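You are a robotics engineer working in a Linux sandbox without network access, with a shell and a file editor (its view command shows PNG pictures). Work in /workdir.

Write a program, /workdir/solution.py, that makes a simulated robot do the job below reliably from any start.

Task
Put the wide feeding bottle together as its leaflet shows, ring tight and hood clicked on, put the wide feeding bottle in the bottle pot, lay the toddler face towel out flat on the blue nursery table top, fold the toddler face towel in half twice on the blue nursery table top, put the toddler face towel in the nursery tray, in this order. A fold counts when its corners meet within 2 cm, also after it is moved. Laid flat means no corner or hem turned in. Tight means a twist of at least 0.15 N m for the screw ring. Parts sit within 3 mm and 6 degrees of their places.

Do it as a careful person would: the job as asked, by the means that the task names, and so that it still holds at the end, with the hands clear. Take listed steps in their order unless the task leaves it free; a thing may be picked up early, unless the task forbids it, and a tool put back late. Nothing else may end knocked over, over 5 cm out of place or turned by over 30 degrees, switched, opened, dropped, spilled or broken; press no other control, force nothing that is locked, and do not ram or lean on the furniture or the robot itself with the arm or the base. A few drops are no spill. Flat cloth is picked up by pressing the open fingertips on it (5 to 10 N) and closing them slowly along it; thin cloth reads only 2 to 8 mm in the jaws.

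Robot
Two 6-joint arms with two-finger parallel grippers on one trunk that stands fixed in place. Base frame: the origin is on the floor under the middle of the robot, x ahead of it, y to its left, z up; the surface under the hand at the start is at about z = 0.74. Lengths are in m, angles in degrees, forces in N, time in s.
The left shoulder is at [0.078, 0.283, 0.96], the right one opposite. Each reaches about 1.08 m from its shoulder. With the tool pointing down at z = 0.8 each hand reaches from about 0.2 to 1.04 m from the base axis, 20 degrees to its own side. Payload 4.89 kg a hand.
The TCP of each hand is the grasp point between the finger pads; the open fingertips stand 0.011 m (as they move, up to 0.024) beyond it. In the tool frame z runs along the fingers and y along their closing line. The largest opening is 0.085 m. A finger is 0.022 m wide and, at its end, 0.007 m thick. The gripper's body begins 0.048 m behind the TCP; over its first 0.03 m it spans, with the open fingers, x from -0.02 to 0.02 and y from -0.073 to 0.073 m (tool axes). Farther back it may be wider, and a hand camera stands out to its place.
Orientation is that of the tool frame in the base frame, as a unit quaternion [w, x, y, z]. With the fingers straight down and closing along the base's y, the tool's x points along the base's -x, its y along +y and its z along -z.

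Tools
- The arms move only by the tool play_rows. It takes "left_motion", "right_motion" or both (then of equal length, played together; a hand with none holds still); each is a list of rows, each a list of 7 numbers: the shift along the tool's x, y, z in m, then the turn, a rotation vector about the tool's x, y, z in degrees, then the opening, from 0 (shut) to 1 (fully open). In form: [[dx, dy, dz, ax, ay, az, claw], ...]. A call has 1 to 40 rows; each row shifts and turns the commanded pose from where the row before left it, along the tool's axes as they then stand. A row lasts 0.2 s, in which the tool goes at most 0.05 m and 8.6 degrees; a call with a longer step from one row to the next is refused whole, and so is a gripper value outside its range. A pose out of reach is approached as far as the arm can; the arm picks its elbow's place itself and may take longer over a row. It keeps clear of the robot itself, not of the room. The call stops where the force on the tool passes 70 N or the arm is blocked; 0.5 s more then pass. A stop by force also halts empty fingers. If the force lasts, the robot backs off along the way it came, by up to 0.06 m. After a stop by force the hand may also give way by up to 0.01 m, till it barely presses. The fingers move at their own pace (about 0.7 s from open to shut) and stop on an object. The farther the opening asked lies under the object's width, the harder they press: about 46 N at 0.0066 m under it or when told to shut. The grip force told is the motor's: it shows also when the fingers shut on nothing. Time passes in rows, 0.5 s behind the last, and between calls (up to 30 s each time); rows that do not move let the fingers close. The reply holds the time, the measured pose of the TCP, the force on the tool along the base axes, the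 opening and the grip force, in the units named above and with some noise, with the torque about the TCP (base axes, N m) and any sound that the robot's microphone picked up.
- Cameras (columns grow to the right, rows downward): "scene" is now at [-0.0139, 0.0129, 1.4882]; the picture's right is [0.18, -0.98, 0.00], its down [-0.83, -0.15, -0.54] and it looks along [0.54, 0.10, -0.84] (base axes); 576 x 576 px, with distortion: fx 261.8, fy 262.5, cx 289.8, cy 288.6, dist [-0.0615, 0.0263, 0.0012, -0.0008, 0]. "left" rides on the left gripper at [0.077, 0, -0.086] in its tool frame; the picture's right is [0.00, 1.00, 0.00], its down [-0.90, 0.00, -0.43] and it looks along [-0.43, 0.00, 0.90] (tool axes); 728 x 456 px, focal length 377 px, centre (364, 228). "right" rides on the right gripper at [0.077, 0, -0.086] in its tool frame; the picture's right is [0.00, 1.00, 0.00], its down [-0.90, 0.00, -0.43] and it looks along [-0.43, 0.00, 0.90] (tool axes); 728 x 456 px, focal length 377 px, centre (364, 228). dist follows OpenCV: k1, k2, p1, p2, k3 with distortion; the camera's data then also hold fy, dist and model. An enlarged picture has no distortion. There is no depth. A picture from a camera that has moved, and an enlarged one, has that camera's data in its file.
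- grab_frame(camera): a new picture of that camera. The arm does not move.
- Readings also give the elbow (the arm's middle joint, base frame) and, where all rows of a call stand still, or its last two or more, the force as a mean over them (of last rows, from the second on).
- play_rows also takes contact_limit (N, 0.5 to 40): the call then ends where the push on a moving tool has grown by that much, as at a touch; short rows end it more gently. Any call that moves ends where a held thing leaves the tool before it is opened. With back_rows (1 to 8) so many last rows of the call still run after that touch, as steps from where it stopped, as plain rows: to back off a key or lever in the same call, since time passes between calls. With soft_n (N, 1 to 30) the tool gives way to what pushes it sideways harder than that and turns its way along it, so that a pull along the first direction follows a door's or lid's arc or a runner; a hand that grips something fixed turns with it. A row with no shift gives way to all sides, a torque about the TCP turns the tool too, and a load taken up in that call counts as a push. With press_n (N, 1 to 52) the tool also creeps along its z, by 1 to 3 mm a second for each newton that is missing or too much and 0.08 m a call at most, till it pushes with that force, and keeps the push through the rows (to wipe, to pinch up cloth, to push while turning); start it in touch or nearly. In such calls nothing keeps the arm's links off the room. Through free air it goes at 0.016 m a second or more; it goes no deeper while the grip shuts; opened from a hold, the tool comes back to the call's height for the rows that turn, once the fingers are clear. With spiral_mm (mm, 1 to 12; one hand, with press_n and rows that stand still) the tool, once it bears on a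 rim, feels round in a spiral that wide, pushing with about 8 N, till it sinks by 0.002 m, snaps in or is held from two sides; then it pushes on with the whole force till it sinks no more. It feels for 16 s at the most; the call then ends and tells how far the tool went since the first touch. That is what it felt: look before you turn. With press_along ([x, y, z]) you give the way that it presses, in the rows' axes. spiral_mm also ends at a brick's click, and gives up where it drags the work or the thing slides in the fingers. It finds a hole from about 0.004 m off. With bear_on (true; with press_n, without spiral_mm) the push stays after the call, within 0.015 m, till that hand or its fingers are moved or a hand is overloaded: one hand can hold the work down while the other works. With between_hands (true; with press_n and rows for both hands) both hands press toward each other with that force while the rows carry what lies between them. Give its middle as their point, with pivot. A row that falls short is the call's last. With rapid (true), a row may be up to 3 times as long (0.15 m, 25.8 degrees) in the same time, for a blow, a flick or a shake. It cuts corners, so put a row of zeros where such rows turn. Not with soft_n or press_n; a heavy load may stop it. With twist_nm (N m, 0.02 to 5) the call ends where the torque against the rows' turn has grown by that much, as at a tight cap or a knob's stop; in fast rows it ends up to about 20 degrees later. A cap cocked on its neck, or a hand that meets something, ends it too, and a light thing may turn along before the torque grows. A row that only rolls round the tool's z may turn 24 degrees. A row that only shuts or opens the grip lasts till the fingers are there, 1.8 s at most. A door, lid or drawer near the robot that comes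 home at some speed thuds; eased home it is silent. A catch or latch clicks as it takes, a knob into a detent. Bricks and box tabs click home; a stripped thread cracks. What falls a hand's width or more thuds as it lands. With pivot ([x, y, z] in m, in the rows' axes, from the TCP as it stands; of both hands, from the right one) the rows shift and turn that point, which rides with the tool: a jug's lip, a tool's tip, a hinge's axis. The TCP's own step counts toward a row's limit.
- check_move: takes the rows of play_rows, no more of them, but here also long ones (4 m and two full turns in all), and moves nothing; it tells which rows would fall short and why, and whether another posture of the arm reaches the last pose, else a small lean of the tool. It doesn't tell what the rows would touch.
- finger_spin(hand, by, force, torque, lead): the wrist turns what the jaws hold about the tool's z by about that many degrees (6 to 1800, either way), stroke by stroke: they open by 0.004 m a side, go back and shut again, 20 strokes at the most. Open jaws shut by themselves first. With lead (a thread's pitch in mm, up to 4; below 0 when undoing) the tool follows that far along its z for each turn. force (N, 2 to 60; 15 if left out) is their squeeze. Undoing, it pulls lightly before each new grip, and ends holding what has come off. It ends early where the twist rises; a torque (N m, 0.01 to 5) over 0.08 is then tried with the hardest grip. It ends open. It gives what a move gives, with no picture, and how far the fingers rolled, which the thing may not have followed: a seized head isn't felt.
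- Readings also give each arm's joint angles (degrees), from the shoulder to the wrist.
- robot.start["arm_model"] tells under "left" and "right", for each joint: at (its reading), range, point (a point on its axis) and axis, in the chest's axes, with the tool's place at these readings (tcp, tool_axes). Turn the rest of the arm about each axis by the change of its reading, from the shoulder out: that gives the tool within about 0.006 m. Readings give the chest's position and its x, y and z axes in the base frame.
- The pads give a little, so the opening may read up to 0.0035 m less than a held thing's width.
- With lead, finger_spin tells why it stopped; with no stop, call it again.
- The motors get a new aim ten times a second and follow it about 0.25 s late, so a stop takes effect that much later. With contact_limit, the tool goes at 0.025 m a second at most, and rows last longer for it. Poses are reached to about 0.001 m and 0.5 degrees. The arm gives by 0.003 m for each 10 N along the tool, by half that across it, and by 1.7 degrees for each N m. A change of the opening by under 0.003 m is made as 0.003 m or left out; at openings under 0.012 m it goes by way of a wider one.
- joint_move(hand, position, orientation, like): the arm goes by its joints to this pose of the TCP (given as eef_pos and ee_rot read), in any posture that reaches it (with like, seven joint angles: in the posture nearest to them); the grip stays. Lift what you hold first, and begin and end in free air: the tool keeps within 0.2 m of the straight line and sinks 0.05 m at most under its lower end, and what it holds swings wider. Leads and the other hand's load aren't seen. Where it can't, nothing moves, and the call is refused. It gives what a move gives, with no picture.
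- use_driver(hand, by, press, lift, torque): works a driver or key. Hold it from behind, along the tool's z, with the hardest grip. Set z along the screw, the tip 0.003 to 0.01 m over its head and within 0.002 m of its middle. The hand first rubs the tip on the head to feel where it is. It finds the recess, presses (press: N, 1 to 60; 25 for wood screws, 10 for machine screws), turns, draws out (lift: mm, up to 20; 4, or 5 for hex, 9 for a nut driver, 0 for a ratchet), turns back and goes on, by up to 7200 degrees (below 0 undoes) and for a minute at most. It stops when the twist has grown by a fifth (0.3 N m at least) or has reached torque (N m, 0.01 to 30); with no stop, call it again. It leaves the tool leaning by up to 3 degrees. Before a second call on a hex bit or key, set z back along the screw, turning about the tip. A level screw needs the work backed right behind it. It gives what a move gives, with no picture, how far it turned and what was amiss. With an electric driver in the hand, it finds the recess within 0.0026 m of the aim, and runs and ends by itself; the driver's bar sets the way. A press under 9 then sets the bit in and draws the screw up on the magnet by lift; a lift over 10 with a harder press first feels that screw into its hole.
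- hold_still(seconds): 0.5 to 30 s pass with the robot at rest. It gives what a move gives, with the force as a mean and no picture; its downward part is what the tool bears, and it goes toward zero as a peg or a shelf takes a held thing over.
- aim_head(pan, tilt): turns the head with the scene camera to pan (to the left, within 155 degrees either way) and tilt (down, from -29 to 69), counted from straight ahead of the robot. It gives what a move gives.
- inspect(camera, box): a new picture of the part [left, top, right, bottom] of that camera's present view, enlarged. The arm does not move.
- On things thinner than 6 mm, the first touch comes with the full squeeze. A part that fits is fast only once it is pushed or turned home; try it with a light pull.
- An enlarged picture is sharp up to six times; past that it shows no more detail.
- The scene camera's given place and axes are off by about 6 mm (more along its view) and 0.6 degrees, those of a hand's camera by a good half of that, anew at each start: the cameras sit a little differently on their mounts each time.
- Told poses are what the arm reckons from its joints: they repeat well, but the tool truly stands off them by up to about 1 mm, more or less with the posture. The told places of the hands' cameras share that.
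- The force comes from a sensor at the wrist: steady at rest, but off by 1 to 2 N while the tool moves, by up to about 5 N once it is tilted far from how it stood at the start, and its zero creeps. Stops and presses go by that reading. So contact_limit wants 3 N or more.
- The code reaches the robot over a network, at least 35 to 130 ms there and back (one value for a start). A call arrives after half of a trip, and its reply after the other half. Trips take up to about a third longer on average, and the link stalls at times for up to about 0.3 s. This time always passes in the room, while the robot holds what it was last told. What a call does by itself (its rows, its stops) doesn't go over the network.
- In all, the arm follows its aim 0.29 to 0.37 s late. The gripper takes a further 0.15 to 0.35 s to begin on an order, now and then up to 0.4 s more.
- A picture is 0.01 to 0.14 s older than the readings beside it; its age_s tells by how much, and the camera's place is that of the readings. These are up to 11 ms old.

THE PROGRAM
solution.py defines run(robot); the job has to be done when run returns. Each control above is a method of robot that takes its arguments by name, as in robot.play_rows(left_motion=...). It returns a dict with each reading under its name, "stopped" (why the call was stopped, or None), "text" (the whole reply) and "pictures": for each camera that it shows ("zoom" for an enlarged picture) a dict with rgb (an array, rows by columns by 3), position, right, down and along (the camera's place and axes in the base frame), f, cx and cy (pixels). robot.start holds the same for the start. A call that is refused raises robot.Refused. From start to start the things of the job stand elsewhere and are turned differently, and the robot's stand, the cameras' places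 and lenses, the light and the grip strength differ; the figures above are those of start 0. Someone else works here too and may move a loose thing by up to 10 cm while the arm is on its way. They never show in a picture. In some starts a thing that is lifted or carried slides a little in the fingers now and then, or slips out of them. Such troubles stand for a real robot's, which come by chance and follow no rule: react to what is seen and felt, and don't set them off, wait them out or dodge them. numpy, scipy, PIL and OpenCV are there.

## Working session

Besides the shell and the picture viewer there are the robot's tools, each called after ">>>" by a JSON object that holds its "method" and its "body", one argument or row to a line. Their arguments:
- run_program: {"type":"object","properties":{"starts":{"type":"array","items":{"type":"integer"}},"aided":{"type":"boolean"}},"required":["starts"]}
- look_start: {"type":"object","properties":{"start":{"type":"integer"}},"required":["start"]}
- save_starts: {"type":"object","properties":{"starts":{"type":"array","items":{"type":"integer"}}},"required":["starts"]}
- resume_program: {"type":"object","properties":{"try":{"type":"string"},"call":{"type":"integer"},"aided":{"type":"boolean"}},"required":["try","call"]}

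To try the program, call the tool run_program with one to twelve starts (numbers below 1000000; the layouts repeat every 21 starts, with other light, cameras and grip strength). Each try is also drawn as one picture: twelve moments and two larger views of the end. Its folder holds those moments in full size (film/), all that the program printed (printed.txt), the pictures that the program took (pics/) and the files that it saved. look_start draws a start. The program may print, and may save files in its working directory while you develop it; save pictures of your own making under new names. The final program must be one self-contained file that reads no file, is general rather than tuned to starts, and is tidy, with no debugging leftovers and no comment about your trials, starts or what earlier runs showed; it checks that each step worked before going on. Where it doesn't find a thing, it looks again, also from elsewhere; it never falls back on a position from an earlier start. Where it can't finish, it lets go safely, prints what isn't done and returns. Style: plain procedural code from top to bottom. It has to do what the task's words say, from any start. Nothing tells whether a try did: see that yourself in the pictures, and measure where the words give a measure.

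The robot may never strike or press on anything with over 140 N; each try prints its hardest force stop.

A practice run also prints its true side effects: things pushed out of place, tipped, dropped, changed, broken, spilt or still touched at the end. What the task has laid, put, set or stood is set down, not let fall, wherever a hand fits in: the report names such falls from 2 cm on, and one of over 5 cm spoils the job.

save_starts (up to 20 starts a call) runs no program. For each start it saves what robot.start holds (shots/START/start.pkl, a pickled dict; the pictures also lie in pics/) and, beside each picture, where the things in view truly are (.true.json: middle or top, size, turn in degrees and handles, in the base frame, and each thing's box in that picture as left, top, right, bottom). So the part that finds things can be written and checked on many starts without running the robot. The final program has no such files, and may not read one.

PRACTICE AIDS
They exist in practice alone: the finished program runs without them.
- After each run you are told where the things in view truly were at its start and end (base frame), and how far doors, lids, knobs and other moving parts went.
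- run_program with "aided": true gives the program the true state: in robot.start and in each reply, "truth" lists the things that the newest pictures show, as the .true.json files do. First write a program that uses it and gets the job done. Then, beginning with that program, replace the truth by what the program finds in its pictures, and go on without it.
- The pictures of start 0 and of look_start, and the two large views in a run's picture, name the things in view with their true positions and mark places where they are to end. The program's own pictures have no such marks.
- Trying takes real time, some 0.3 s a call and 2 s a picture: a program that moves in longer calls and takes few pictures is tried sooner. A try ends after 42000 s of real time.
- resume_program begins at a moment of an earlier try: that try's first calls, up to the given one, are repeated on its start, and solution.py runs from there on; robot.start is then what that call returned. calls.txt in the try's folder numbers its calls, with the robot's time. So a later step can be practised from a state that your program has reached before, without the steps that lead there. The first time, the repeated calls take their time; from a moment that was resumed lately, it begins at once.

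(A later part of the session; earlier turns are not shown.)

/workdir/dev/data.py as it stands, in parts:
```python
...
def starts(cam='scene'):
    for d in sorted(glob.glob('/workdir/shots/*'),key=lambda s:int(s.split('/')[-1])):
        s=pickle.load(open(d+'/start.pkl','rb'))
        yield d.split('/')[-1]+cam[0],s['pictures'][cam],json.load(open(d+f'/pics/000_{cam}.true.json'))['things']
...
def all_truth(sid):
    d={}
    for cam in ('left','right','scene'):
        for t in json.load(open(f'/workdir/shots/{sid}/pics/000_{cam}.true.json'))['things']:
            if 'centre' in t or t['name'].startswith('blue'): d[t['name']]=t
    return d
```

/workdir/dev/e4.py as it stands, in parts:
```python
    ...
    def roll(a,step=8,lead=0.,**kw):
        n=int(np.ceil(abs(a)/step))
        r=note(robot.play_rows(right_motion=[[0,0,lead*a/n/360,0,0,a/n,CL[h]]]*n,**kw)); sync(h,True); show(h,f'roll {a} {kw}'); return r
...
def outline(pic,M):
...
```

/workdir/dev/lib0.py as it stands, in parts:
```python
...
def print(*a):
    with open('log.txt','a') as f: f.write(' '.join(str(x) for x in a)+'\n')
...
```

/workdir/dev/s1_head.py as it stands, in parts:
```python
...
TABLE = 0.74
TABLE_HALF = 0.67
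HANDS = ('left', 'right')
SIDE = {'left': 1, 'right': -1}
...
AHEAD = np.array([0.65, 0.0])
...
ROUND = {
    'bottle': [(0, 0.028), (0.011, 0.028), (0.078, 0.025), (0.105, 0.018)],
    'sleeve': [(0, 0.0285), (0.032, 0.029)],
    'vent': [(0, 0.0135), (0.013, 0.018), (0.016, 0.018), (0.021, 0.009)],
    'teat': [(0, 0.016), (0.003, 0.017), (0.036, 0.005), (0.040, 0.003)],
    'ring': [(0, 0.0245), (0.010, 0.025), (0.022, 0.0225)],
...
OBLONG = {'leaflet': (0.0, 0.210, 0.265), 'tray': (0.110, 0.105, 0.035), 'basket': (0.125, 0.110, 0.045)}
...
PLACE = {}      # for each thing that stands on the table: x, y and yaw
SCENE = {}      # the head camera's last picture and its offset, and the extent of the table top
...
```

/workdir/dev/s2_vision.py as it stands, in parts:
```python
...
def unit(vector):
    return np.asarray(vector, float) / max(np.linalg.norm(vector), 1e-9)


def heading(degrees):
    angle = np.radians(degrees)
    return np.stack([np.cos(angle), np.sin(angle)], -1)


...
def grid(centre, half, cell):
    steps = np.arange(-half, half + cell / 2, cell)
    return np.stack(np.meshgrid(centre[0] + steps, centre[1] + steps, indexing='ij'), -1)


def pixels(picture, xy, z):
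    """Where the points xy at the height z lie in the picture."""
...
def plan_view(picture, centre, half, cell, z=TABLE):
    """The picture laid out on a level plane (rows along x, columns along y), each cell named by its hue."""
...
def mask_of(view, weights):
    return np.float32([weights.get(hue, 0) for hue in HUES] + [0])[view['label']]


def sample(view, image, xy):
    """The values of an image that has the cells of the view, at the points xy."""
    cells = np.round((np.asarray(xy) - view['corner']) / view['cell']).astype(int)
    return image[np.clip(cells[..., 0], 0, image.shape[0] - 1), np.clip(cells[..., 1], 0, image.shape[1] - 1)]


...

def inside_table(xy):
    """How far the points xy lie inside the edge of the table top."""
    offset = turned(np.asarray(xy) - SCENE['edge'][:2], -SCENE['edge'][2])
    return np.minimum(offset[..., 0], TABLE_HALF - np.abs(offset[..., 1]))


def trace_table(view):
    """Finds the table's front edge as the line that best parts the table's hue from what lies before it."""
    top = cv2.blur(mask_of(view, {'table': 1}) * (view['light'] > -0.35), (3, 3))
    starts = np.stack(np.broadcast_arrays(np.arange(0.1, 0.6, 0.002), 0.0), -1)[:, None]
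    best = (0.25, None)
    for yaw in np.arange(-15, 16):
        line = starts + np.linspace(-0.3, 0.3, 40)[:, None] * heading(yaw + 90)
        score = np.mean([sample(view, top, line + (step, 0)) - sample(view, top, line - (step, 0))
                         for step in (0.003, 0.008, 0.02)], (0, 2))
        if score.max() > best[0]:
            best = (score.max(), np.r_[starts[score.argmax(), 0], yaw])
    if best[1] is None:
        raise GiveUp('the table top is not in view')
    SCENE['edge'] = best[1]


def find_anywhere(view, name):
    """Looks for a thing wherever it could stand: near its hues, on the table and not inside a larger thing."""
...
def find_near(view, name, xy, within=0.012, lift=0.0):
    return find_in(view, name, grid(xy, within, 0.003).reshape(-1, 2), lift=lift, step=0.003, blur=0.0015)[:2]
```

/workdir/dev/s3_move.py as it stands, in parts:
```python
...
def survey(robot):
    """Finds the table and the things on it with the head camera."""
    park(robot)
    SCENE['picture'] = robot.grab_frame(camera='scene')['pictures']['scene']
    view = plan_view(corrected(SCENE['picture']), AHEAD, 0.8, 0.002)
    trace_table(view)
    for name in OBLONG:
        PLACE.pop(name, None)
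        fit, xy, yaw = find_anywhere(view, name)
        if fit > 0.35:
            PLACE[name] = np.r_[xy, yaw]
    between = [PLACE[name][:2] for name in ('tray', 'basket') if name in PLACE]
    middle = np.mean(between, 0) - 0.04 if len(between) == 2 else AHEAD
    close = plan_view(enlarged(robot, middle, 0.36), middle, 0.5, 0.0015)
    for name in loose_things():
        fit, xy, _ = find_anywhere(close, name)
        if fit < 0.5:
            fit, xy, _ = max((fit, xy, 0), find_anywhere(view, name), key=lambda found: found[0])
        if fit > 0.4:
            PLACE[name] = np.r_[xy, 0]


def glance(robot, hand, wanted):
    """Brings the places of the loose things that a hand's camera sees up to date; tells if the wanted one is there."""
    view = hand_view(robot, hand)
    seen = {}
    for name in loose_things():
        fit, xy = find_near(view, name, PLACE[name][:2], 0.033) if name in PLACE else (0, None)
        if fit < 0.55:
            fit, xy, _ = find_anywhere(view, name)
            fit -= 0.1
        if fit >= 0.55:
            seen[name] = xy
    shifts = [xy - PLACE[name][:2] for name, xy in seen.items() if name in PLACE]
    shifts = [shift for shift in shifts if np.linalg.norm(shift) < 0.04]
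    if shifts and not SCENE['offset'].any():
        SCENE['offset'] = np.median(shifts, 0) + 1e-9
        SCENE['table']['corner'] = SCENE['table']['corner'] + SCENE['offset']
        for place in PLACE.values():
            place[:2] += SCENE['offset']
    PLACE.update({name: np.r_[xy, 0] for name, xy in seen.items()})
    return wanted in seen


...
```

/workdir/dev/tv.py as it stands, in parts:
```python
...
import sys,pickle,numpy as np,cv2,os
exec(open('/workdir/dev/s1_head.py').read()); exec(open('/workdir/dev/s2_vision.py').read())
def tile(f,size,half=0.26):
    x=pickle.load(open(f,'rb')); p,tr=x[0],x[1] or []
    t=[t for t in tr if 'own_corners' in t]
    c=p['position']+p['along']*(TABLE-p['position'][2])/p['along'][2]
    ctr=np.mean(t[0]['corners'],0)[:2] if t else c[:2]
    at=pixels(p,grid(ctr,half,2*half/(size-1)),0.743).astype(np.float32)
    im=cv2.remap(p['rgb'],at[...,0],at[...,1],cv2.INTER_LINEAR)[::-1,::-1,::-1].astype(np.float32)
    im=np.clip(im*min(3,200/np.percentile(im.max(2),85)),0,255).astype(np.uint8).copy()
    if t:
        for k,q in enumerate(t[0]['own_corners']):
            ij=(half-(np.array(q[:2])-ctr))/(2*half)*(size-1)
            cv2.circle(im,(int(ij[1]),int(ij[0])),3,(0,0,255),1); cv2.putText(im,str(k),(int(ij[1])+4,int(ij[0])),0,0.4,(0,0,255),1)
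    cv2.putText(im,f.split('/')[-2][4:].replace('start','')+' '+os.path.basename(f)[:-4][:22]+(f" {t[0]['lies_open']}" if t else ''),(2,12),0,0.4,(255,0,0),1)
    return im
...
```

```bash
cd /workdir; python3 - <<'E'
p='dev/s2_vision.py'; s=open(p).read()
a=s.index('def inside_table'); b=s.index('def trace_table')
s=s[:a]+'''def inside_table(xy):
    """How far the points xy lie inside the front and back edges of the table top."""
    depth = (np.asarray(xy) - SCENE['edge'][:2]) @ heading(SCENE['edge'][2])
    return np.minimum(depth, TABLE_DEPTH - depth)


'''+s[b:]
s=s.replace('''    """Finds the table's front edge as the line that best parts the table's hue from what lies before it."""
    top = cv2.blur(mask_of(view, {'table': 1}) * (view['light'] > -0.35), (3, 3))''','''    """Finds the table's front edge from the line where its front face parts from what lies before it."""
    top = cv2.blur(mask_of(view, {'table': 1}), (3, 3))''')
s=s.replace('''    SCENE['edge'] = best[1]
''','''    SCENE['edge'] = best[1]
    SCENE['edge'][0] += (best[1][0] - view['eye'][0]) * TABLE_THICK / (view['eye'][2] - TABLE)
''')
open(p,'w').write(s)
p='dev/s1_head.py'; s=open(p).read()
s=s.replace("TABLE_HALF = 0.67\n","TABLE_DEPTH = 0.73\nTABLE_THICK = 0.036\n"); open(p,'w').write(s)
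p='dev/s3_move.py'; s=open(p).read()
s=s.replace("        SCENE['table']['corner'] = SCENE['table']['corner'] + SCENE['offset']\n        for place in PLACE.values():","        for place in [SCENE['edge'], *PLACE.values()]:")
s=s.replace("    middle = np.mean(between, 0) - 0.04 if len(between) == 2 else AHEAD\n","    middle = SCENE['middle'] = np.mean(between, 0) - 0.04 if len(between) == 2 else AHEAD\n")
open(p,'w').write(s)
E
cat > /tmp/t.py <<'E'
import sys; sys.path.insert(0,'/workdir/dev'); import data,numpy as np,cv2,time
for f in ('s1_head','s2_vision','s3_move'): exec(open(f'/workdir/dev/{f}.py').read())
N=dict(bottle='wide feeding bottle',sleeve='grip sleeve',vent='air vent',teat='amber teat',ring='screw ring',hood='teat hood',pot='bottle pot',tray='nursery tray',basket='small towel basket')
for name,p,tr in data.starts():
    T=data.all_truth(name[:-1]); tb=T['blue nursery table top']; PLACE.clear()
    v=plan_view(p,AHEAD,0.8,0.002); trace_table(v); d={}; F={}
    for n in [*OBLONG,*ROUND]:
        F[n],xy,yaw=find_anywhere(v,n); PLACE[n]=np.r_[xy,yaw]
        if n in N and N[n] in T: d[n]=np.array(T[N[n]]['centre'][:2])-xy
    m=np.median(list(d.values()),0)
    print(name,'edge',round((SCENE['edge'][0]+m[0]-(tb['top'][0]-0.365))*1000),'minfit',round(min(F.values()),2),[(n,((d[n]-m)*1000).round().tolist()) for n in d if np.linalg.norm(d[n]-m)>0.007])
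print('zoom residuals')
import glob,pickle
for f in sorted(glob.glob('/workdir/runs/009*/002_s*.pkl')):
    p,tr,st=pickle.load(open(f,'rb')); T={t['name']:t for t in tr}; v=plan_view(p,(0.55,0.05),0.5,0.0015); d={}
    for n in ROUND:
        if N[n] in T: c=np.array(T[N[n]]['centre'][:2]); d[n]=c-find_near(v,n,c,0.03)[1]
    m=np.median(list(d.values()),0); print(f[18:26],(m*1000).round(1),{n:((d[n]-m)*1000).round(1).tolist() for n in d})
E
python3 /tmp/t.py
```

```text
0s edge 2 minfit 0.54 []
1s edge -4 minfit 0.39 []
2s edge -2 minfit 0.48 []
3s edge -8 minfit 0.0 [('teat', [43.0, -259.0])]
4s edge -5 minfit 0.49 [('tray', [-6.0, 8.0]), ('basket', [7.0, -6.0])]
5s edge -8 minfit 0.5 [('pot', [1.0, 7.0])]
6s edge -5 minfit 0.58 []
7s edge -2 minfit 0.51 []
8s edge -4 minfit 0.48 []
9s edge -2 minfit 0.53 [('basket', [8.0, 5.0])]
10s edge -7 minfit 0.47 [('tray', [-6.0, 8.0]), ('basket', [4.0, -6.0])]
11s edge -8 minfit 0.51 []
12s edge -4 minfit 0.49 []
13s edge -6 minfit 0.45 []
14s edge -5 minfit 0.52 []
15s edge -6 minfit 0.56 []
16s edge -6 minfit 0.56 []
17s edge -8 minfit 0.56 []
18s edge -9 minfit 0.43 []
19s edge -1 minfit 0.39 [('basket', [9.0, 13.0])]
20s edge -4 minfit 0.52 []
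21s edge -2 minfit 0.46 [('basket', [8.0, 0.0])]
22s edge -1 minfit 0.41 []
23s edge -2 minfit 0.47 []
24s edge -9 minfit 0.0 [('tray', [-2.0, 7.0]), ('teat', [42.0, -257.0])]
25s edge -2 minfit 0.4 []
42s edge -5 minfit 0.49 []
43s edge -2 minfit 0.48 []
zoom residualsTraceback (most recent call last):
  File "/tmp/t.py", line 17, in <module>
    if N[n] in T: c=np.array(T[N[n]]['centre'][:2]); d[n]=c-find_near(v,n,c,0.03)[1]
                             ~~~~~~~^^^^^^^^^^
KeyError: 'centre'
```

```bash
cd /workdir; sed -i "s/if N\[n\] in T: c=/if 'centre' in T.get(N[n],{}): c=/; s/^for name,p,tr in data.starts():/for name,p,tr in []:/" /tmp/t.py; python3 /tmp/t.py; grep -m2 survey runs/009_start3/log.txt; python3 -c "
import sys; sys.path.insert(0,'dev'); import data
print({k:v.get('centre') for k,v in data.all_truth(3).items()})"
```

```text
zoom residuals
start0/0 [9. 2.] {'bottle': [-0.5, -1.5], 'sleeve': [3.5, 0.0], 'vent': [0.5, 0.5], 'teat': [-3.5, 0.5], 'ring': [1.0, 0.0], 'hood': [-5.0, -0.5]}
start13/ [-2.3 -2.3] {'bottle': [0.3, -0.3], 'sleeve': [0.8, -0.3], 'vent': [-0.8, 0.3], 'teat': [-1.3, -1.7], 'ring': [0.3, 0.8], 'hood': [-0.3, 2.3]}
start18/ [-7.5 -9.5] {'bottle': [1.0, 1.5], 'sleeve': [3.5, -1.0], 'vent': [1.5, -5.0], 'teat': [-0.5, 7.5], 'ring': [-3.0, -2.0], 'hood': [-6.0, 0.0], 'pot': [0.0, 7.0]}
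start3/0 [ -7.  -11.5] {'bottle': [-2.5, 0.0], 'sleeve': [1.5, -2.5], 'vent': [1.0, -2.5], 'teat': [41.5, 46.0], 'ring': [-4.0, -4.5], 'hood': [-1.5, 4.5], 'pot': [0.0, 3.0]}
start6/0 [-4. -1.] {'bottle': [0.0, -0.5], 'sleeve': [1.5, 0.0], 'vent': [-0.5, -1.0], 'teat': [-2.5, 1.0], 'ring': [1.5, -0.5], 'hood': [0.0, 1.0], 'pot': [1.5, 3.0]}
start9/0 [8.  6.5] {'bottle': [-0.5, -0.0], 'sleeve': [3.0, 1.0], 'vent': [1.5, 0.0], 'teat': [-5.0, -3.0], 'ring': [0.5, 0.0], 'hood': [-2.5, -0.5]}
#1 2s park:337<survey<begin L(449.9,520.2,1059.1) o85.2 F(-0.2,0.2,-0.1) R(449.8,-519.4,1059.9) o85.2 F(0.2,-0.4,-0.4)  
#3 PIC 003_s_survey_begin
{'wide feeding bottle': [0.548, -0.04, 0.792], 'grip sleeve': [0.379, 0.013, 0.756], 'air vent': [0.401, 0.107, 0.75], 'amber teat': [0.636, -0.035, 0.76], 'screw ring': [0.634, 0.053, 0.751], 'teat hood': [0.358, -0.114, 0.766], 'toddler face towel': [0.528, 0.325, 0.766], 'blue nursery table top': None, 'nursery tray': [0.56, -0.245, 0.757], 'small towel basket': [0.551, 0.349, 0.762], 'bottle pot': [0.35, -0.272, 0.77], 'bottle leaflet': [0.809, -0.04, 0.873]}
```

```bash
cd /workdir; cat > dev/s5a_cloth.py <<'E'


# ---------------------------------------------------------------- the towel in pictures

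def across(vector):
    return np.array([-vector[1], vector[0]])


def towel_outline(view):
    """Points 2 mm apart, anticlockwise round the largest yellow patch of a view, and its area."""
    cloth = cv2.morphologyEx(mask_of(view, {'yellow': 1}).astype(np.uint8), cv2.MORPH_OPEN, np.ones((3, 3), np.uint8))
    outlines = cv2.findContours(cloth, cv2.RETR_EXTERNAL, cv2.CHAIN_APPROX_NONE)[0]
    if not outlines:
        return None, 0.0
    points = max(outlines, key=cv2.contourArea)[:, 0, ::-1] * view['cell'] + view['corner']
    area = cv2.contourArea(points.astype(np.float32), oriented=True)
    points = gaussian_filter1d(points[::1 if area > 0 else -1], 1.2, axis=0, mode='wrap')
    along = np.cumsum(np.linalg.norm(points - np.roll(points, 1, 0), axis=1))
    marks = np.arange(0, along[-1], 0.002)
    return np.stack([np.interp(marks, along, part, period=along[-1]) for part in points.T], 1), abs(area)


def corners_of(view, outline):
    """The pointed places of an outline. Each has its tip, its two edges and how much it looks like a true corner:
    a square one, with straight edges, even shade and no shadow beside it, as a single flat layer has."""
    count = len(outline)
    ahead, behind = np.roll(outline, -10, 0) - outline, np.roll(outline, 10, 0) - outline
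    angles = np.degrees(np.arctan2(*ahead.T) - np.arctan2(*behind.T)) % 360
    light = cv2.GaussianBlur(view['light'], (0, 0), 0.8)
    corners = []
    for at in np.flatnonzero((angles < 140) & (angles == minimum_filter1d(angles, 19, mode='wrap'))):
        tip = outline[at]
        sides = [outline[(at + way * np.arange(3, 20)) % count] for way in (1, -1)]
        edges = [unit(side[-5:].mean(0) - side[:5].mean(0)) for side in sides]
        inwards = [across(edges[0]), -across(edges[1])]
        angle = np.degrees(np.arccos(np.clip(edges[0] @ edges[1], -1, 1)))
        bend = max(np.std(side @ normal) for side, normal in zip(sides, inwards))
        blunt = np.mean([(tip - side.mean(0)) @ normal for side, normal in zip(sides, inwards)])
        inner = np.concatenate([sample(view, light, side[2:] + depth * normal) for side, normal in zip(sides, inwards)
                                for depth in (0.003, 0.005, 0.007, 0.010)])
        shadow = max(np.mean(sample(view, light, side - 0.016 * normal) - sample(view, light, side - 0.004 * normal))
                     for side, normal in zip(sides, inwards))
        flaws = np.array([abs(angle - 88) / 30, bend / 0.001, blunt / 0.002, inner.std() / 0.05, shadow / 0.1])
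        corners.append({'tip': tip, 'edges': edges, 'angle': angle, 'flaws': flaws,
                        'trust': 1 / (1 + np.exp(np.clip(flaws, 0, 3) @ FLAW_WEIGHTS - FLAWLESS))})
    return corners
E
cat > dev/cls.py <<'E'
import sys; sys.path.insert(0,'/workdir/dev'); import data,numpy as np,cv2,pickle,glob,os
from scipy.ndimage import gaussian_filter1d,minimum_filter1d
from scipy.optimize import minimize
FLAW_WEIGHTS=np.ones(5); FLAWLESS=3
for f in ('s1_head','s2_vision','s5a_cloth'): exec(open(f'/workdir/dev/{f}.py').read())
rows=[]; files=[f for pat in sys.argv[1:] for f in sorted(glob.glob('/workdir/runs/'+pat+'.pkl'))]; last=None
for f in files:
    x=pickle.load(open(f,'rb')); t=[t for t in x[1] or [] if 'own_corners' in t]
    if not t: continue
    t=t[0]; C=np.array(t['own_corners'])
    if last is not None and np.abs(C-last).max()<0.01: continue
    last=C; v=plan_view(x[0],np.mean(t['corners'],0)[:2],0.3,0.001,0.743); P,a=towel_outline(v)
    if t['lies_open']>0.8: continue
    for c in corners_of(v,P):
        d=np.linalg.norm(C[:,:2]-c['tip'],axis=1); k=d.argmin(); y=d[k]<0.022 and C[k,2]<0.757
        rows.append((f,c,y,t['lies_open']))
X=np.clip([r[1]['flaws'] for r in rows],0,3); Y=np.array([r[2] for r in rows],float); print(len(files),X.shape,Y.mean())
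print('true ',X[Y>0].mean(0).round(2),X[Y>0].std(0).round(2)); print('false',X[Y==0].mean(0).round(2),X[Y==0].std(0).round(2))
def loss(w): z=w[0]-X@w[1:]; return np.sum(np.logaddexp(0,z)-Y*z)+0.3*w[1:]@w[1:]
w=minimize(loss,np.zeros(X.shape[1]+1)).x; p=1/(1+np.exp(X@w[1:]-w[0])); print(w.round(2),'loss',round(loss(w)/len(Y),3))
for lo,hi in((0,.1),(.1,.3),(.3,.5),(.5,.7),(.7,1)): m=(p>=lo)&(p<hi); print(lo,hi,m.sum(),Y[m].mean().round(2) if m.any() else '')
ims=[]
for i in np.argsort(-p)[:96]:
    f,c,y,_=rows[i]; x=pickle.load(open(f,'rb')); at=pixels(x[0],grid(c['tip'],0.05,0.001),0.743).astype(np.float32)
    im=cv2.remap(x[0]['rgb'],at[...,0],at[...,1],cv2.INTER_LINEAR)[::-1,::-1,::-1].copy(); cv2.putText(im,f'{p[i]:.2f}',(1,10),0,0.4,(0,160,0) if y else (0,0,255)); ims.append(im)
ims+=[ims[0]*0]*(-len(ims)%12); cv2.imwrite('/tmp/a.png',np.vstack([np.hstack(ims[i:i+12]) for i in range(0,len(ims),12)]))
E
ls runs/007_start8/*.pkl | head -30 | xargs -n1 basename | tr '\n' ' '; python3 dev/cls.py '008_*/look*'
```

```text
basket.pkl end.pkl hang0.pkl hang1.pkl hang2.pkl laid0.pkl laid1.pkl laid2.pkl pinch0.pkl pinch1.pkl pinch2.pkl 61 (202, 5) 0.41089108910891087
true  [0.51 0.87 0.71 1.15 2.4 ] [0.64 0.85 0.55 0.85 0.77]
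false [0.85 1.15 0.9  1.91 2.17] [0.59 0.77 0.76 0.96 1.01]
[ 0.71  1.09 -0.6   0.74  1.13 -0.6 ] loss 0.538
0 0.1 21 0.1
0.1 0.3 58 0.21
0.3 0.5 47 0.28
0.5 0.7 47 0.64
0.7 1 29 0.9
```

View /tmp/a.png

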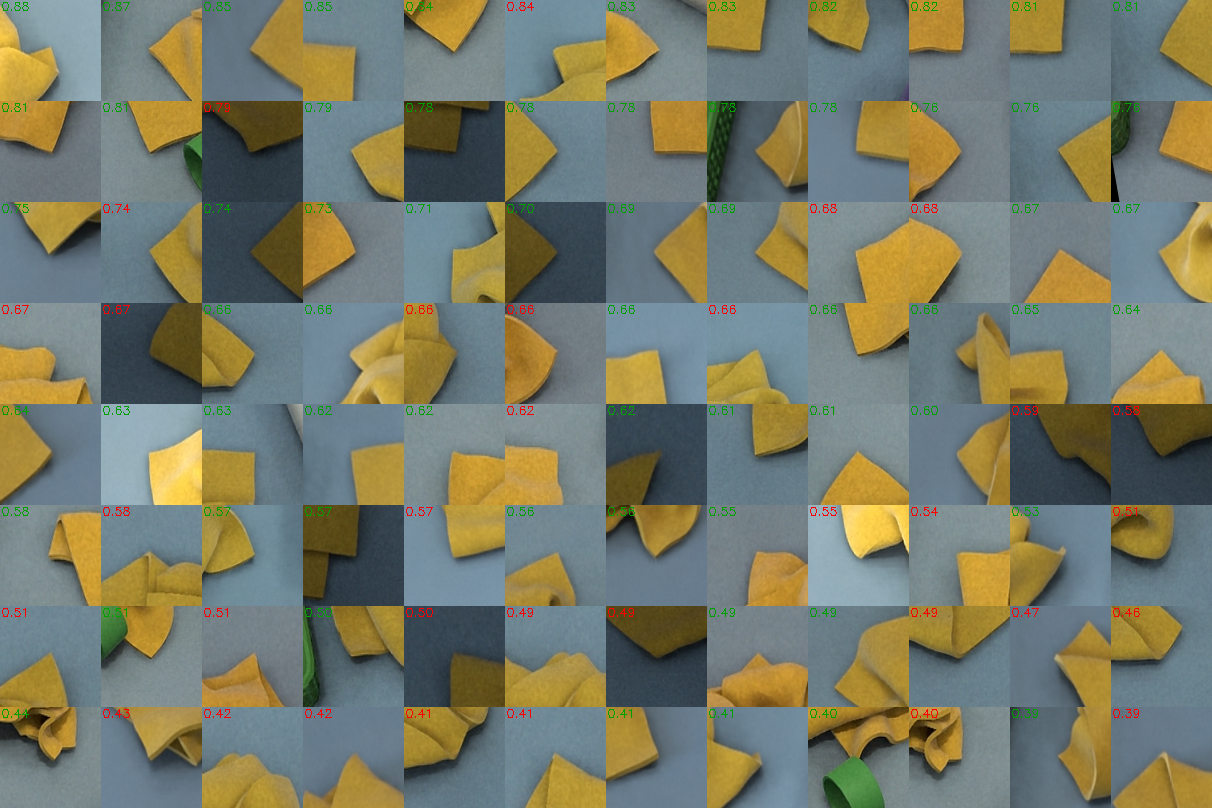

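```bash
cd /workdir; cat > /tmp/t.py <<'E'
import sys; sys.path.insert(0,'/workdir/dev'); import data,numpy as np,cv2,pickle,glob,os
from scipy.ndimage import gaussian_filter1d,minimum_filter1d
from scipy.optimize import minimize
FLAW_WEIGHTS=np.ones(5); FLAWLESS=3
for f in ('s1_head','s2_vision','s5a_cloth'): exec(open(f'/workdir/dev/{f}.py').read())
rows=[]; last=None
for f in sorted(glob.glob('/workdir/runs/008_*/look*.pkl')+glob.glob('/workdir/runs/007_*/laid*.pkl')):
    x=pickle.load(open(f,'rb')); t=[t for t in x[1] or [] if 'own_corners' in t]
    if not t: continue
    t=t[0]; C=np.array(t['own_corners'])
    if last is not None and np.abs(C-last).max()<0.01: continue
    last=C; v=plan_view(x[0],np.mean(t['corners'],0)[:2],0.3,0.001,0.743); P,a=towel_outline(v)
    if t['lies_open']>0.88:
        r=cv2.minAreaRect(P.astype(np.float32)); cs=corners_of(v,P); d=np.array([min((c['tip']-q[:2] for c in cs),key=np.linalg.norm) for q in C])
        print(f[18:-4],t['lies_open'],round(a,4),np.round(sorted(r[1]),3),np.linalg.norm(C-np.roll(C,1,0),axis=1).round(3),((d-d.mean(0))*1000).round().astype(int).tolist()); continue
    L=cv2.GaussianBlur(v['light'],(0,0),0.8); G=np.hypot(*np.gradient(cv2.GaussianBlur(v['light'],(0,0),1.2))); n=len(P); med=np.median(L[mask_of(v,{'yellow':1})>0])
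    for c in corners_of(v,P):
        d=np.linalg.norm(C[:,:2]-c['tip'],axis=1); k=d.argmin(); y=d[k]<0.025 and C[k,2]<0.76
        at=np.linalg.norm(P-c['tip'],axis=1).argmin(); F={}
        for m in (8,12,18):
            S=[P[(at+w*np.arange(2,m+1))%n] for w in(1,-1)]; E=[unit(s[-3:].mean(0)-s[:3].mean(0)) for s in S]; I=[across(E[0]),-across(E[1])]
            ang=np.degrees(np.arccos(E[0]@E[1])); F[f'ang{m}']=abs(ang-86)/30
            F[f'bend{m}']=max(np.std(s@i) for s,i in zip(S,I))/0.001; F[f'blunt{m}']=np.mean([(c['tip']-s.mean(0))@i for s,i in zip(S,I)])/0.002
            g=np.linspace(0.004,0.002*m,8); pts=c['tip']+(g[:,None,None]*E[0]+g[None,:,None]*E[1]).reshape(-1,2)[(g[:,None]+g[None]<0.002*m+0.005).ravel()]
            F[f'std{m}']=sample(v,L,pts).std()/0.05; F[f'grad{m}']=sample(v,G,pts).mean()/0.01; F[f'lum{m}']=abs(sample(v,L,pts).mean()-med)/0.1
            for o in (0.002,0.004,0.007):
                sh=[np.mean(sample(v,L,s-0.02*i)-sample(v,L,s-o*i)) for s,i in zip(S,I)]; F[f'shmax{m}_{o}']=max(sh)/0.2; F[f'shdif{m}_{o}']=abs(sh[0]-sh[1])/0.1
        F['far']=np.linalg.norm(c['tip']-P.mean(0))/0.1; F['out']=unit(c['tip']-P.mean(0))[0]
        rows.append((F,y))
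Y=np.array([r[1] for r in rows],float); K=list(rows[0][0]); A=np.clip([[r[0][k] for k in K] for r in rows],-3,3); print(A.shape,Y.mean())
def fit(ix):
    X=A[:,ix]
    def loss(w): z=w[0]-X@w[1:]; return np.sum(np.logaddexp(0,z)-Y*z)+0.3*w[1:]@w[1:]
    r=minimize(loss,np.zeros(len(ix)+1)); return r.fun/len(Y),r.x
sel=[]
for _ in range(7):
    b=min((k for k in range(len(K)) if k not in sel),key=lambda k:fit(sel+[k])[0]); sel.append(b); l,w=fit(sel); print(K[b],round(l,3),w.round(2))
E
python3 /tmp/t.py
```

```text
start10/look3 0.93 0.0859 [0.275 0.328] [0.312 0.257 0.305 0.264] [[-4, -2], [-1, -1], [5, 1], [0, 2]]
start10/look4 0.97 0.089 [0.273 0.342] [0.311 0.262 0.328 0.266] [[-3, -1], [-2, -2], [6, 1], [-1, 3]]
start10/look5 0.97 0.0902 [0.275 0.338] [0.329 0.261 0.317 0.267] [[-6, -2], [-1, -1], [7, 1], [1, 2]]
start13/look3 0.91 0.0801 [0.267 0.333] [0.308 0.223 0.334 0.267] [[10, 1], [-1, 0], [-3, -1], [-5, 0]]
start13/look5 0.9 0.0811 [0.273 0.323] [0.324 0.26  0.246 0.261] [[-9, -1], [-6, -3], [26, 5], [-11, -2]]
start13/look6 0.9 0.0806 [0.271 0.314] [0.251 0.256 0.287 0.267] [[-14, -1], [-11, 1], [5, 2], [20, -3]]
start17/look2 0.94 0.0851 [0.271 0.323] [0.314 0.266 0.308 0.267] [[0, -1], [0, 0], [1, 2], [-1, -1]]
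start17/look3 0.97 0.0863 [0.271 0.331] [0.31  0.263 0.324 0.265] [[0, 0], [1, 0], [1, 1], [-1, 0]]
start19/look4 0.99 0.085 [0.269 0.334] [0.33  0.263 0.312 0.267] [[-7, -2], [5, 4], [1, 3], [0, -4]]
start2/look2 0.9 0.0781 [0.268 0.299] [0.263 0.259 0.265 0.265] [[-16, -3], [-15, 1], [15, 2], [15, -1]]
start2/look5 0.92 0.08 [0.268 0.312] [0.293 0.257 0.273 0.266] [[-10, -1], [-12, 3], [21, -1], [1, -1]]
start2/look6 0.95 0.0836 [0.268 0.329] [0.289 0.256 0.333 0.265] [[-4, -4], [-3, 1], [-8, 2], [15, 2]]
(296, 38) 0.44932432432432434
ang8 0.571 [1.07 2.29]
std8 0.514 [1.71 1.86 1.3 ]
far 0.478 [-0.68  1.61  1.27 -1.65]
blunt18 0.472 [-0.78  1.61  1.25 -1.87  0.36]
bend12 0.465 [-0.25  1.45  1.19 -1.77  0.49  0.99]
shdif12_0.002 0.459 [-0.47  1.46  1.28 -1.72  0.56  1.04 -0.24]
shdif8_0.007 0.454 [-0.39  1.44  1.26 -1.65  0.55  0.98 -0.41  0.32]
```

```bash
cd /workdir; grep -B2 -A3 -m1 "pinched" runs/008_start2/log.txt | cut -c1-170;  grep -B2 -A2 "pinched w=0.075" runs/008_start19/log.txt | cut -c1-170; grep -h -A1 "stretch" runs/008_start{19,10,17}/log.txt | grep -v "^--" | cut -c1-150 | head -24; grep -h "opened" runs/008_start{17,2}/log.txt | cut -c1-130 | head -4
```

```text
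[60.5 w142]  left p=[0.5791, 0.3725, 0.8102] yaw=-0.0 F=[-0.3, -0.3, -0.7] T=[0.05, -0.04, 0.0] op=0.0605 gf=0.1   []
[61.6 w149]  left p=[0.5785, 0.3727, 0.7947] yaw=-0.0 F=[0.2, 0.1, 0.3] T=[0.01, 0.04, -0.01] op=0.0605 gf=0.3   []
[69.7 w239] pinched w=0.06 left p=[0.5792, 0.3735, 0.782] yaw=-0.1 F=[0.5, 1.4, 7.4] T=[-0.12, 0.03, -0.02] op=0.0097 gf=34.2 [0.3, 0.04, 5.54]  []
[71.6 w267]  left p=[0.5783, 0.3727, 0.8033] yaw=-0.1 F=[0.3, 0.2, -0.5] T=[-0.01, 0.08, -0.08] op=0.0087 gf=32.6 [0.15, 0.24, -0.5]  []
[74.9 w301]  left p=[0.5451, 0.1661, 1.0517] yaw=-44.8 F=[0.5, 0.4, -0.2] T=[-0.03, 0.08, 0.15] op=0.0085 gf=30.8 [0.0, -0.18, -0.15]  []
HANG [[0.64, 0.171, 0.937], [0.615, 0.1, 0.902], [0.596, 0.106, 1.027], [0.571, 0.231, 0.915]] 0.17
[109.7 w632]  left p=[0.6017, 0.2133, 0.7724] yaw=-45.9 F=[0.6, -0.8, 1.0] T=[0.09, 0.09, 0.02] op=0.0747 gf=0.0   []
[109.7 w632]  right p=[0.629, 0.0617, 0.7723] yaw=71.4 F=[0.0, 0.2, 0.0] T=[-0.03, -0.01, 0.01] op=0.0756 gf=0.1   []
[115.8 w761] pinched w=0.075 left p=[0.6019, 0.2126, 0.7677] yaw=-45.9 F=[-0.5, -2.9, 6.5] T=[-0.03, 0.01, 0.03] op=0.0099 gf=40.4 [-0.25, -1.98, 5.53]  []
[115.8 w765] pinched w=0.075 right p=[0.6291, 0.063, 0.7685] yaw=72.0 F=[-1.9, 1.5, 7.6] T=[0.18, 0.09, 0.03] op=0.0043 gf=40.9 [-1.2, 0.82, 6.3]  []
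[118.0 w812]  left p=[0.6019, 0.2131, 0.789] yaw=-45.9 F=[1.0, -2.6, -0.8] T=[0.12, 0.09, 0.03] op=0.0099 gf=40.2 [0.97, -2.57, -0.68]  []
[118.0 w812]  right p=[0.6291, 0.0613, 0.7902] yaw=71.9 F=[0.0, 1.6, -0.6] T=[0.06, 0.04, -0.02] op=0.0043 gf=40.6 [-0.13, 1.55, -0.34]  []
--
[255.3 w2383]  right p=[0.5137, 0.1589, 0.8046] yaw=0.7 F=[0.1, -0.4, 0.3] T=[0.06, 0.0, 0.01] op=0.0753 gf=0.1   []
[256.4 w2388]  right p=[0.5144, 0.1611, 0.7845] yaw=0.7 F=[0.3, 0.0, 0.1] T=[0.0, 0.03, 0.02] op=0.0753 gf=0.1   []
[262.9 w2477] pinched w=0.075 right p=[0.5148, 0.1606, 0.7757] yaw=0.7 F=[-0.7, -1.5, 6.9] T=[-0.12, 0.07, 0.1] op=0.0115 gf=39.8 [0.07, -1.09, 5.06]  []
[264.9 w2513]  right p=[0.5145, 0.1614, 0.7971] yaw=0.6 F=[0.4, 0.1, -0.7] T=[-0.01, 0.06, 0.07] op=0.0112 gf=37.5 [0.32, -0.04, -0.5]  []
[269.6 w2587]  right p=[0.6481, -0.21, 0.9535] yaw=-16.6 F=[0.2, 0.3, -0.7] T=[-0.01, 0.03, 0.24] op=0.0112 gf=37.1   []
[122.7 w890] stretch left p=[0.7437, 0.287, 1.071] yaw=-90.3 F=[0.1, -11.2, -0.2] T=[-0.13, 0.07, 0.05] op=0.0047 gf=40.5  STOP ['stopped in row 3 (le
[122.7 w890] stretch right p=[0.7416, 0.0716, 1.0725] yaw=90.6 F=[0.5, 10.5, -0.5] T=[0.22, 0.02, -0.07] op=0.004 gf=40.9  STOP ['stopped in row 3 (le
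width 0.20339999999999997
[157.8 w1303] stretch left p=[0.4859, 0.2992, 1.0701] yaw=-89.6 F=[0.2, -4.8, -0.8] T=[0.11, 0.04, 0.1] op=0.004 gf=37.9  STOP ['stopped in row 3 (lef
[157.8 w1303] stretch right p=[0.4842, 0.0611, 1.07] yaw=90.3 F=[0.3, 3.1, -0.7] T=[0.12, 0.05, 0.08] op=0.0037 gf=39.0  STOP ['stopped in row 3 (left
width 0.22610000000000002
[191.9 w1656] stretch left p=[0.7473, 0.2996, 1.0693] yaw=-89.5 F=[0.0, -6.0, 0.3] T=[0.07, -0.04, 0.09] op=0.004 gf=40.5  STOP ['stopped in row 3 (le
[191.9 w1656] stretch right p=[0.7457, 0.0628, 1.0703] yaw=90.4 F=[0.1, 4.6, -0.3] T=[0.1, -0.04, 0.07] op=0.004 gf=39.4  STOP ['stopped in row 3 (lef
width 0.22479999999999997
[146.2 w1186] stretch left p=[0.745, 0.1227, 1.0712] yaw=-90.2 F=[-0.1, -4.7, 0.2] T=[-0.1, -0.02, -0.1] op=0.004 gf=38.4  STOP ['stopped in row 3 (le
[146.2 w1186] stretch right p=[0.746, -0.1134, 1.0709] yaw=90.1 F=[-0.2, 4.4, -0.4] T=[0.14, -0.01, -0.06] op=0.0047 gf=26.9  STOP ['stopped in row 3 
width 0.2241
[180.2 w1678] stretch left p=[0.746, 0.1234, 1.0708] yaw=-90.2 F=[-0.7, -5.2, 0.3] T=[-0.03, -0.12, -0.01] op=0.0043 gf=44.9  STOP ['stopped in row 3 
[180.2 w1678] stretch right p=[0.7456, -0.1118, 1.0709] yaw=89.8 F=[0.1, 4.4, -0.4] T=[0.16, -0.04, -0.07] op=0.004 gf=44.4  STOP ['stopped in row 3 (
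width 0.22319999999999998
[216.5 w2143] stretch left p=[0.7462, 0.1224, 1.0715] yaw=-90.4 F=[0.0, -6.4, 0.6] T=[-0.14, 0.09, 0.06] op=0.0047 gf=45.0  STOP ['stopped in row 3 (l
[216.5 w2143] stretch right p=[0.7456, -0.1112, 1.0702] yaw=90.2 F=[-0.1, 5.6, -1.0] T=[0.1, -0.02, -0.01] op=0.0094 gf=42.1  STOP ['stopped in row 3 
width 0.22159999999999996
[252.2 w2621] stretch left p=[0.7465, 0.1243, 1.0705] yaw=-90.4 F=[0.2, -5.2, -0.2] T=[-0.07, 0.03, -0.01] op=0.0061 gf=19.4  STOP ['stopped in row 3 
[252.2 w2621] stretch right p=[0.7458, -0.1126, 1.0702] yaw=90.1 F=[0.1, 4.8, 0.4] T=[0.18, -0.03, -0.02] op=0.004 gf=45.5  STOP ['stopped in row 3 (l
width 0.2249
[287.5 w3071] stretch left p=[0.7466, 0.125, 1.0708] yaw=-90.2 F=[0.2, -4.2, 0.4] T=[-0.05, 0.03, 0.0] op=0.0076 gf=7.0  STOP ['stopped in row 3 (righ
[287.5 w3071] stretch right p=[0.7461, -0.1136, 1.0714] yaw=90.1 F=[0.0, 3.7, -0.6] T=[0.14, 0.02, -0.02] op=0.0072 gf=9.2  STOP ['stopped in row 3 (r
width 0.2266
[122.2 w906] opened left p=[0.6973, 0.0667, 0.762] yaw=-90.2 F=[-0.4, -0.1, 2.8] T=[0.02, 0.04, 0.01] op=0.06 gf=1.2 [-0.46, -0.34
[122.2 w906] opened right p=[0.6958, -0.1456, 0.764] yaw=90.3 F=[-0.2, 0.0, 0.6] T=[0.01, -0.01, 0.0] op=0.0604 gf=0.2 [-0.57, 0.3
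[161.0 w1418] opened left p=[0.4328, 0.0761, 0.7667] yaw=-90.1 F=[-1.0, -0.5, 1.0] T=[0.06, -0.11, 0.01] op=0.0597 gf=0.1 [-0.18, 
[161.0 w1418] opened right p=[0.4333, -0.1539, 0.7686] yaw=90.0 F=[-0.6, 0.6, 1.0] T=[-0.06, -0.05, 0.0] op=0.06 gf=0.1 [-0.64, -0
```

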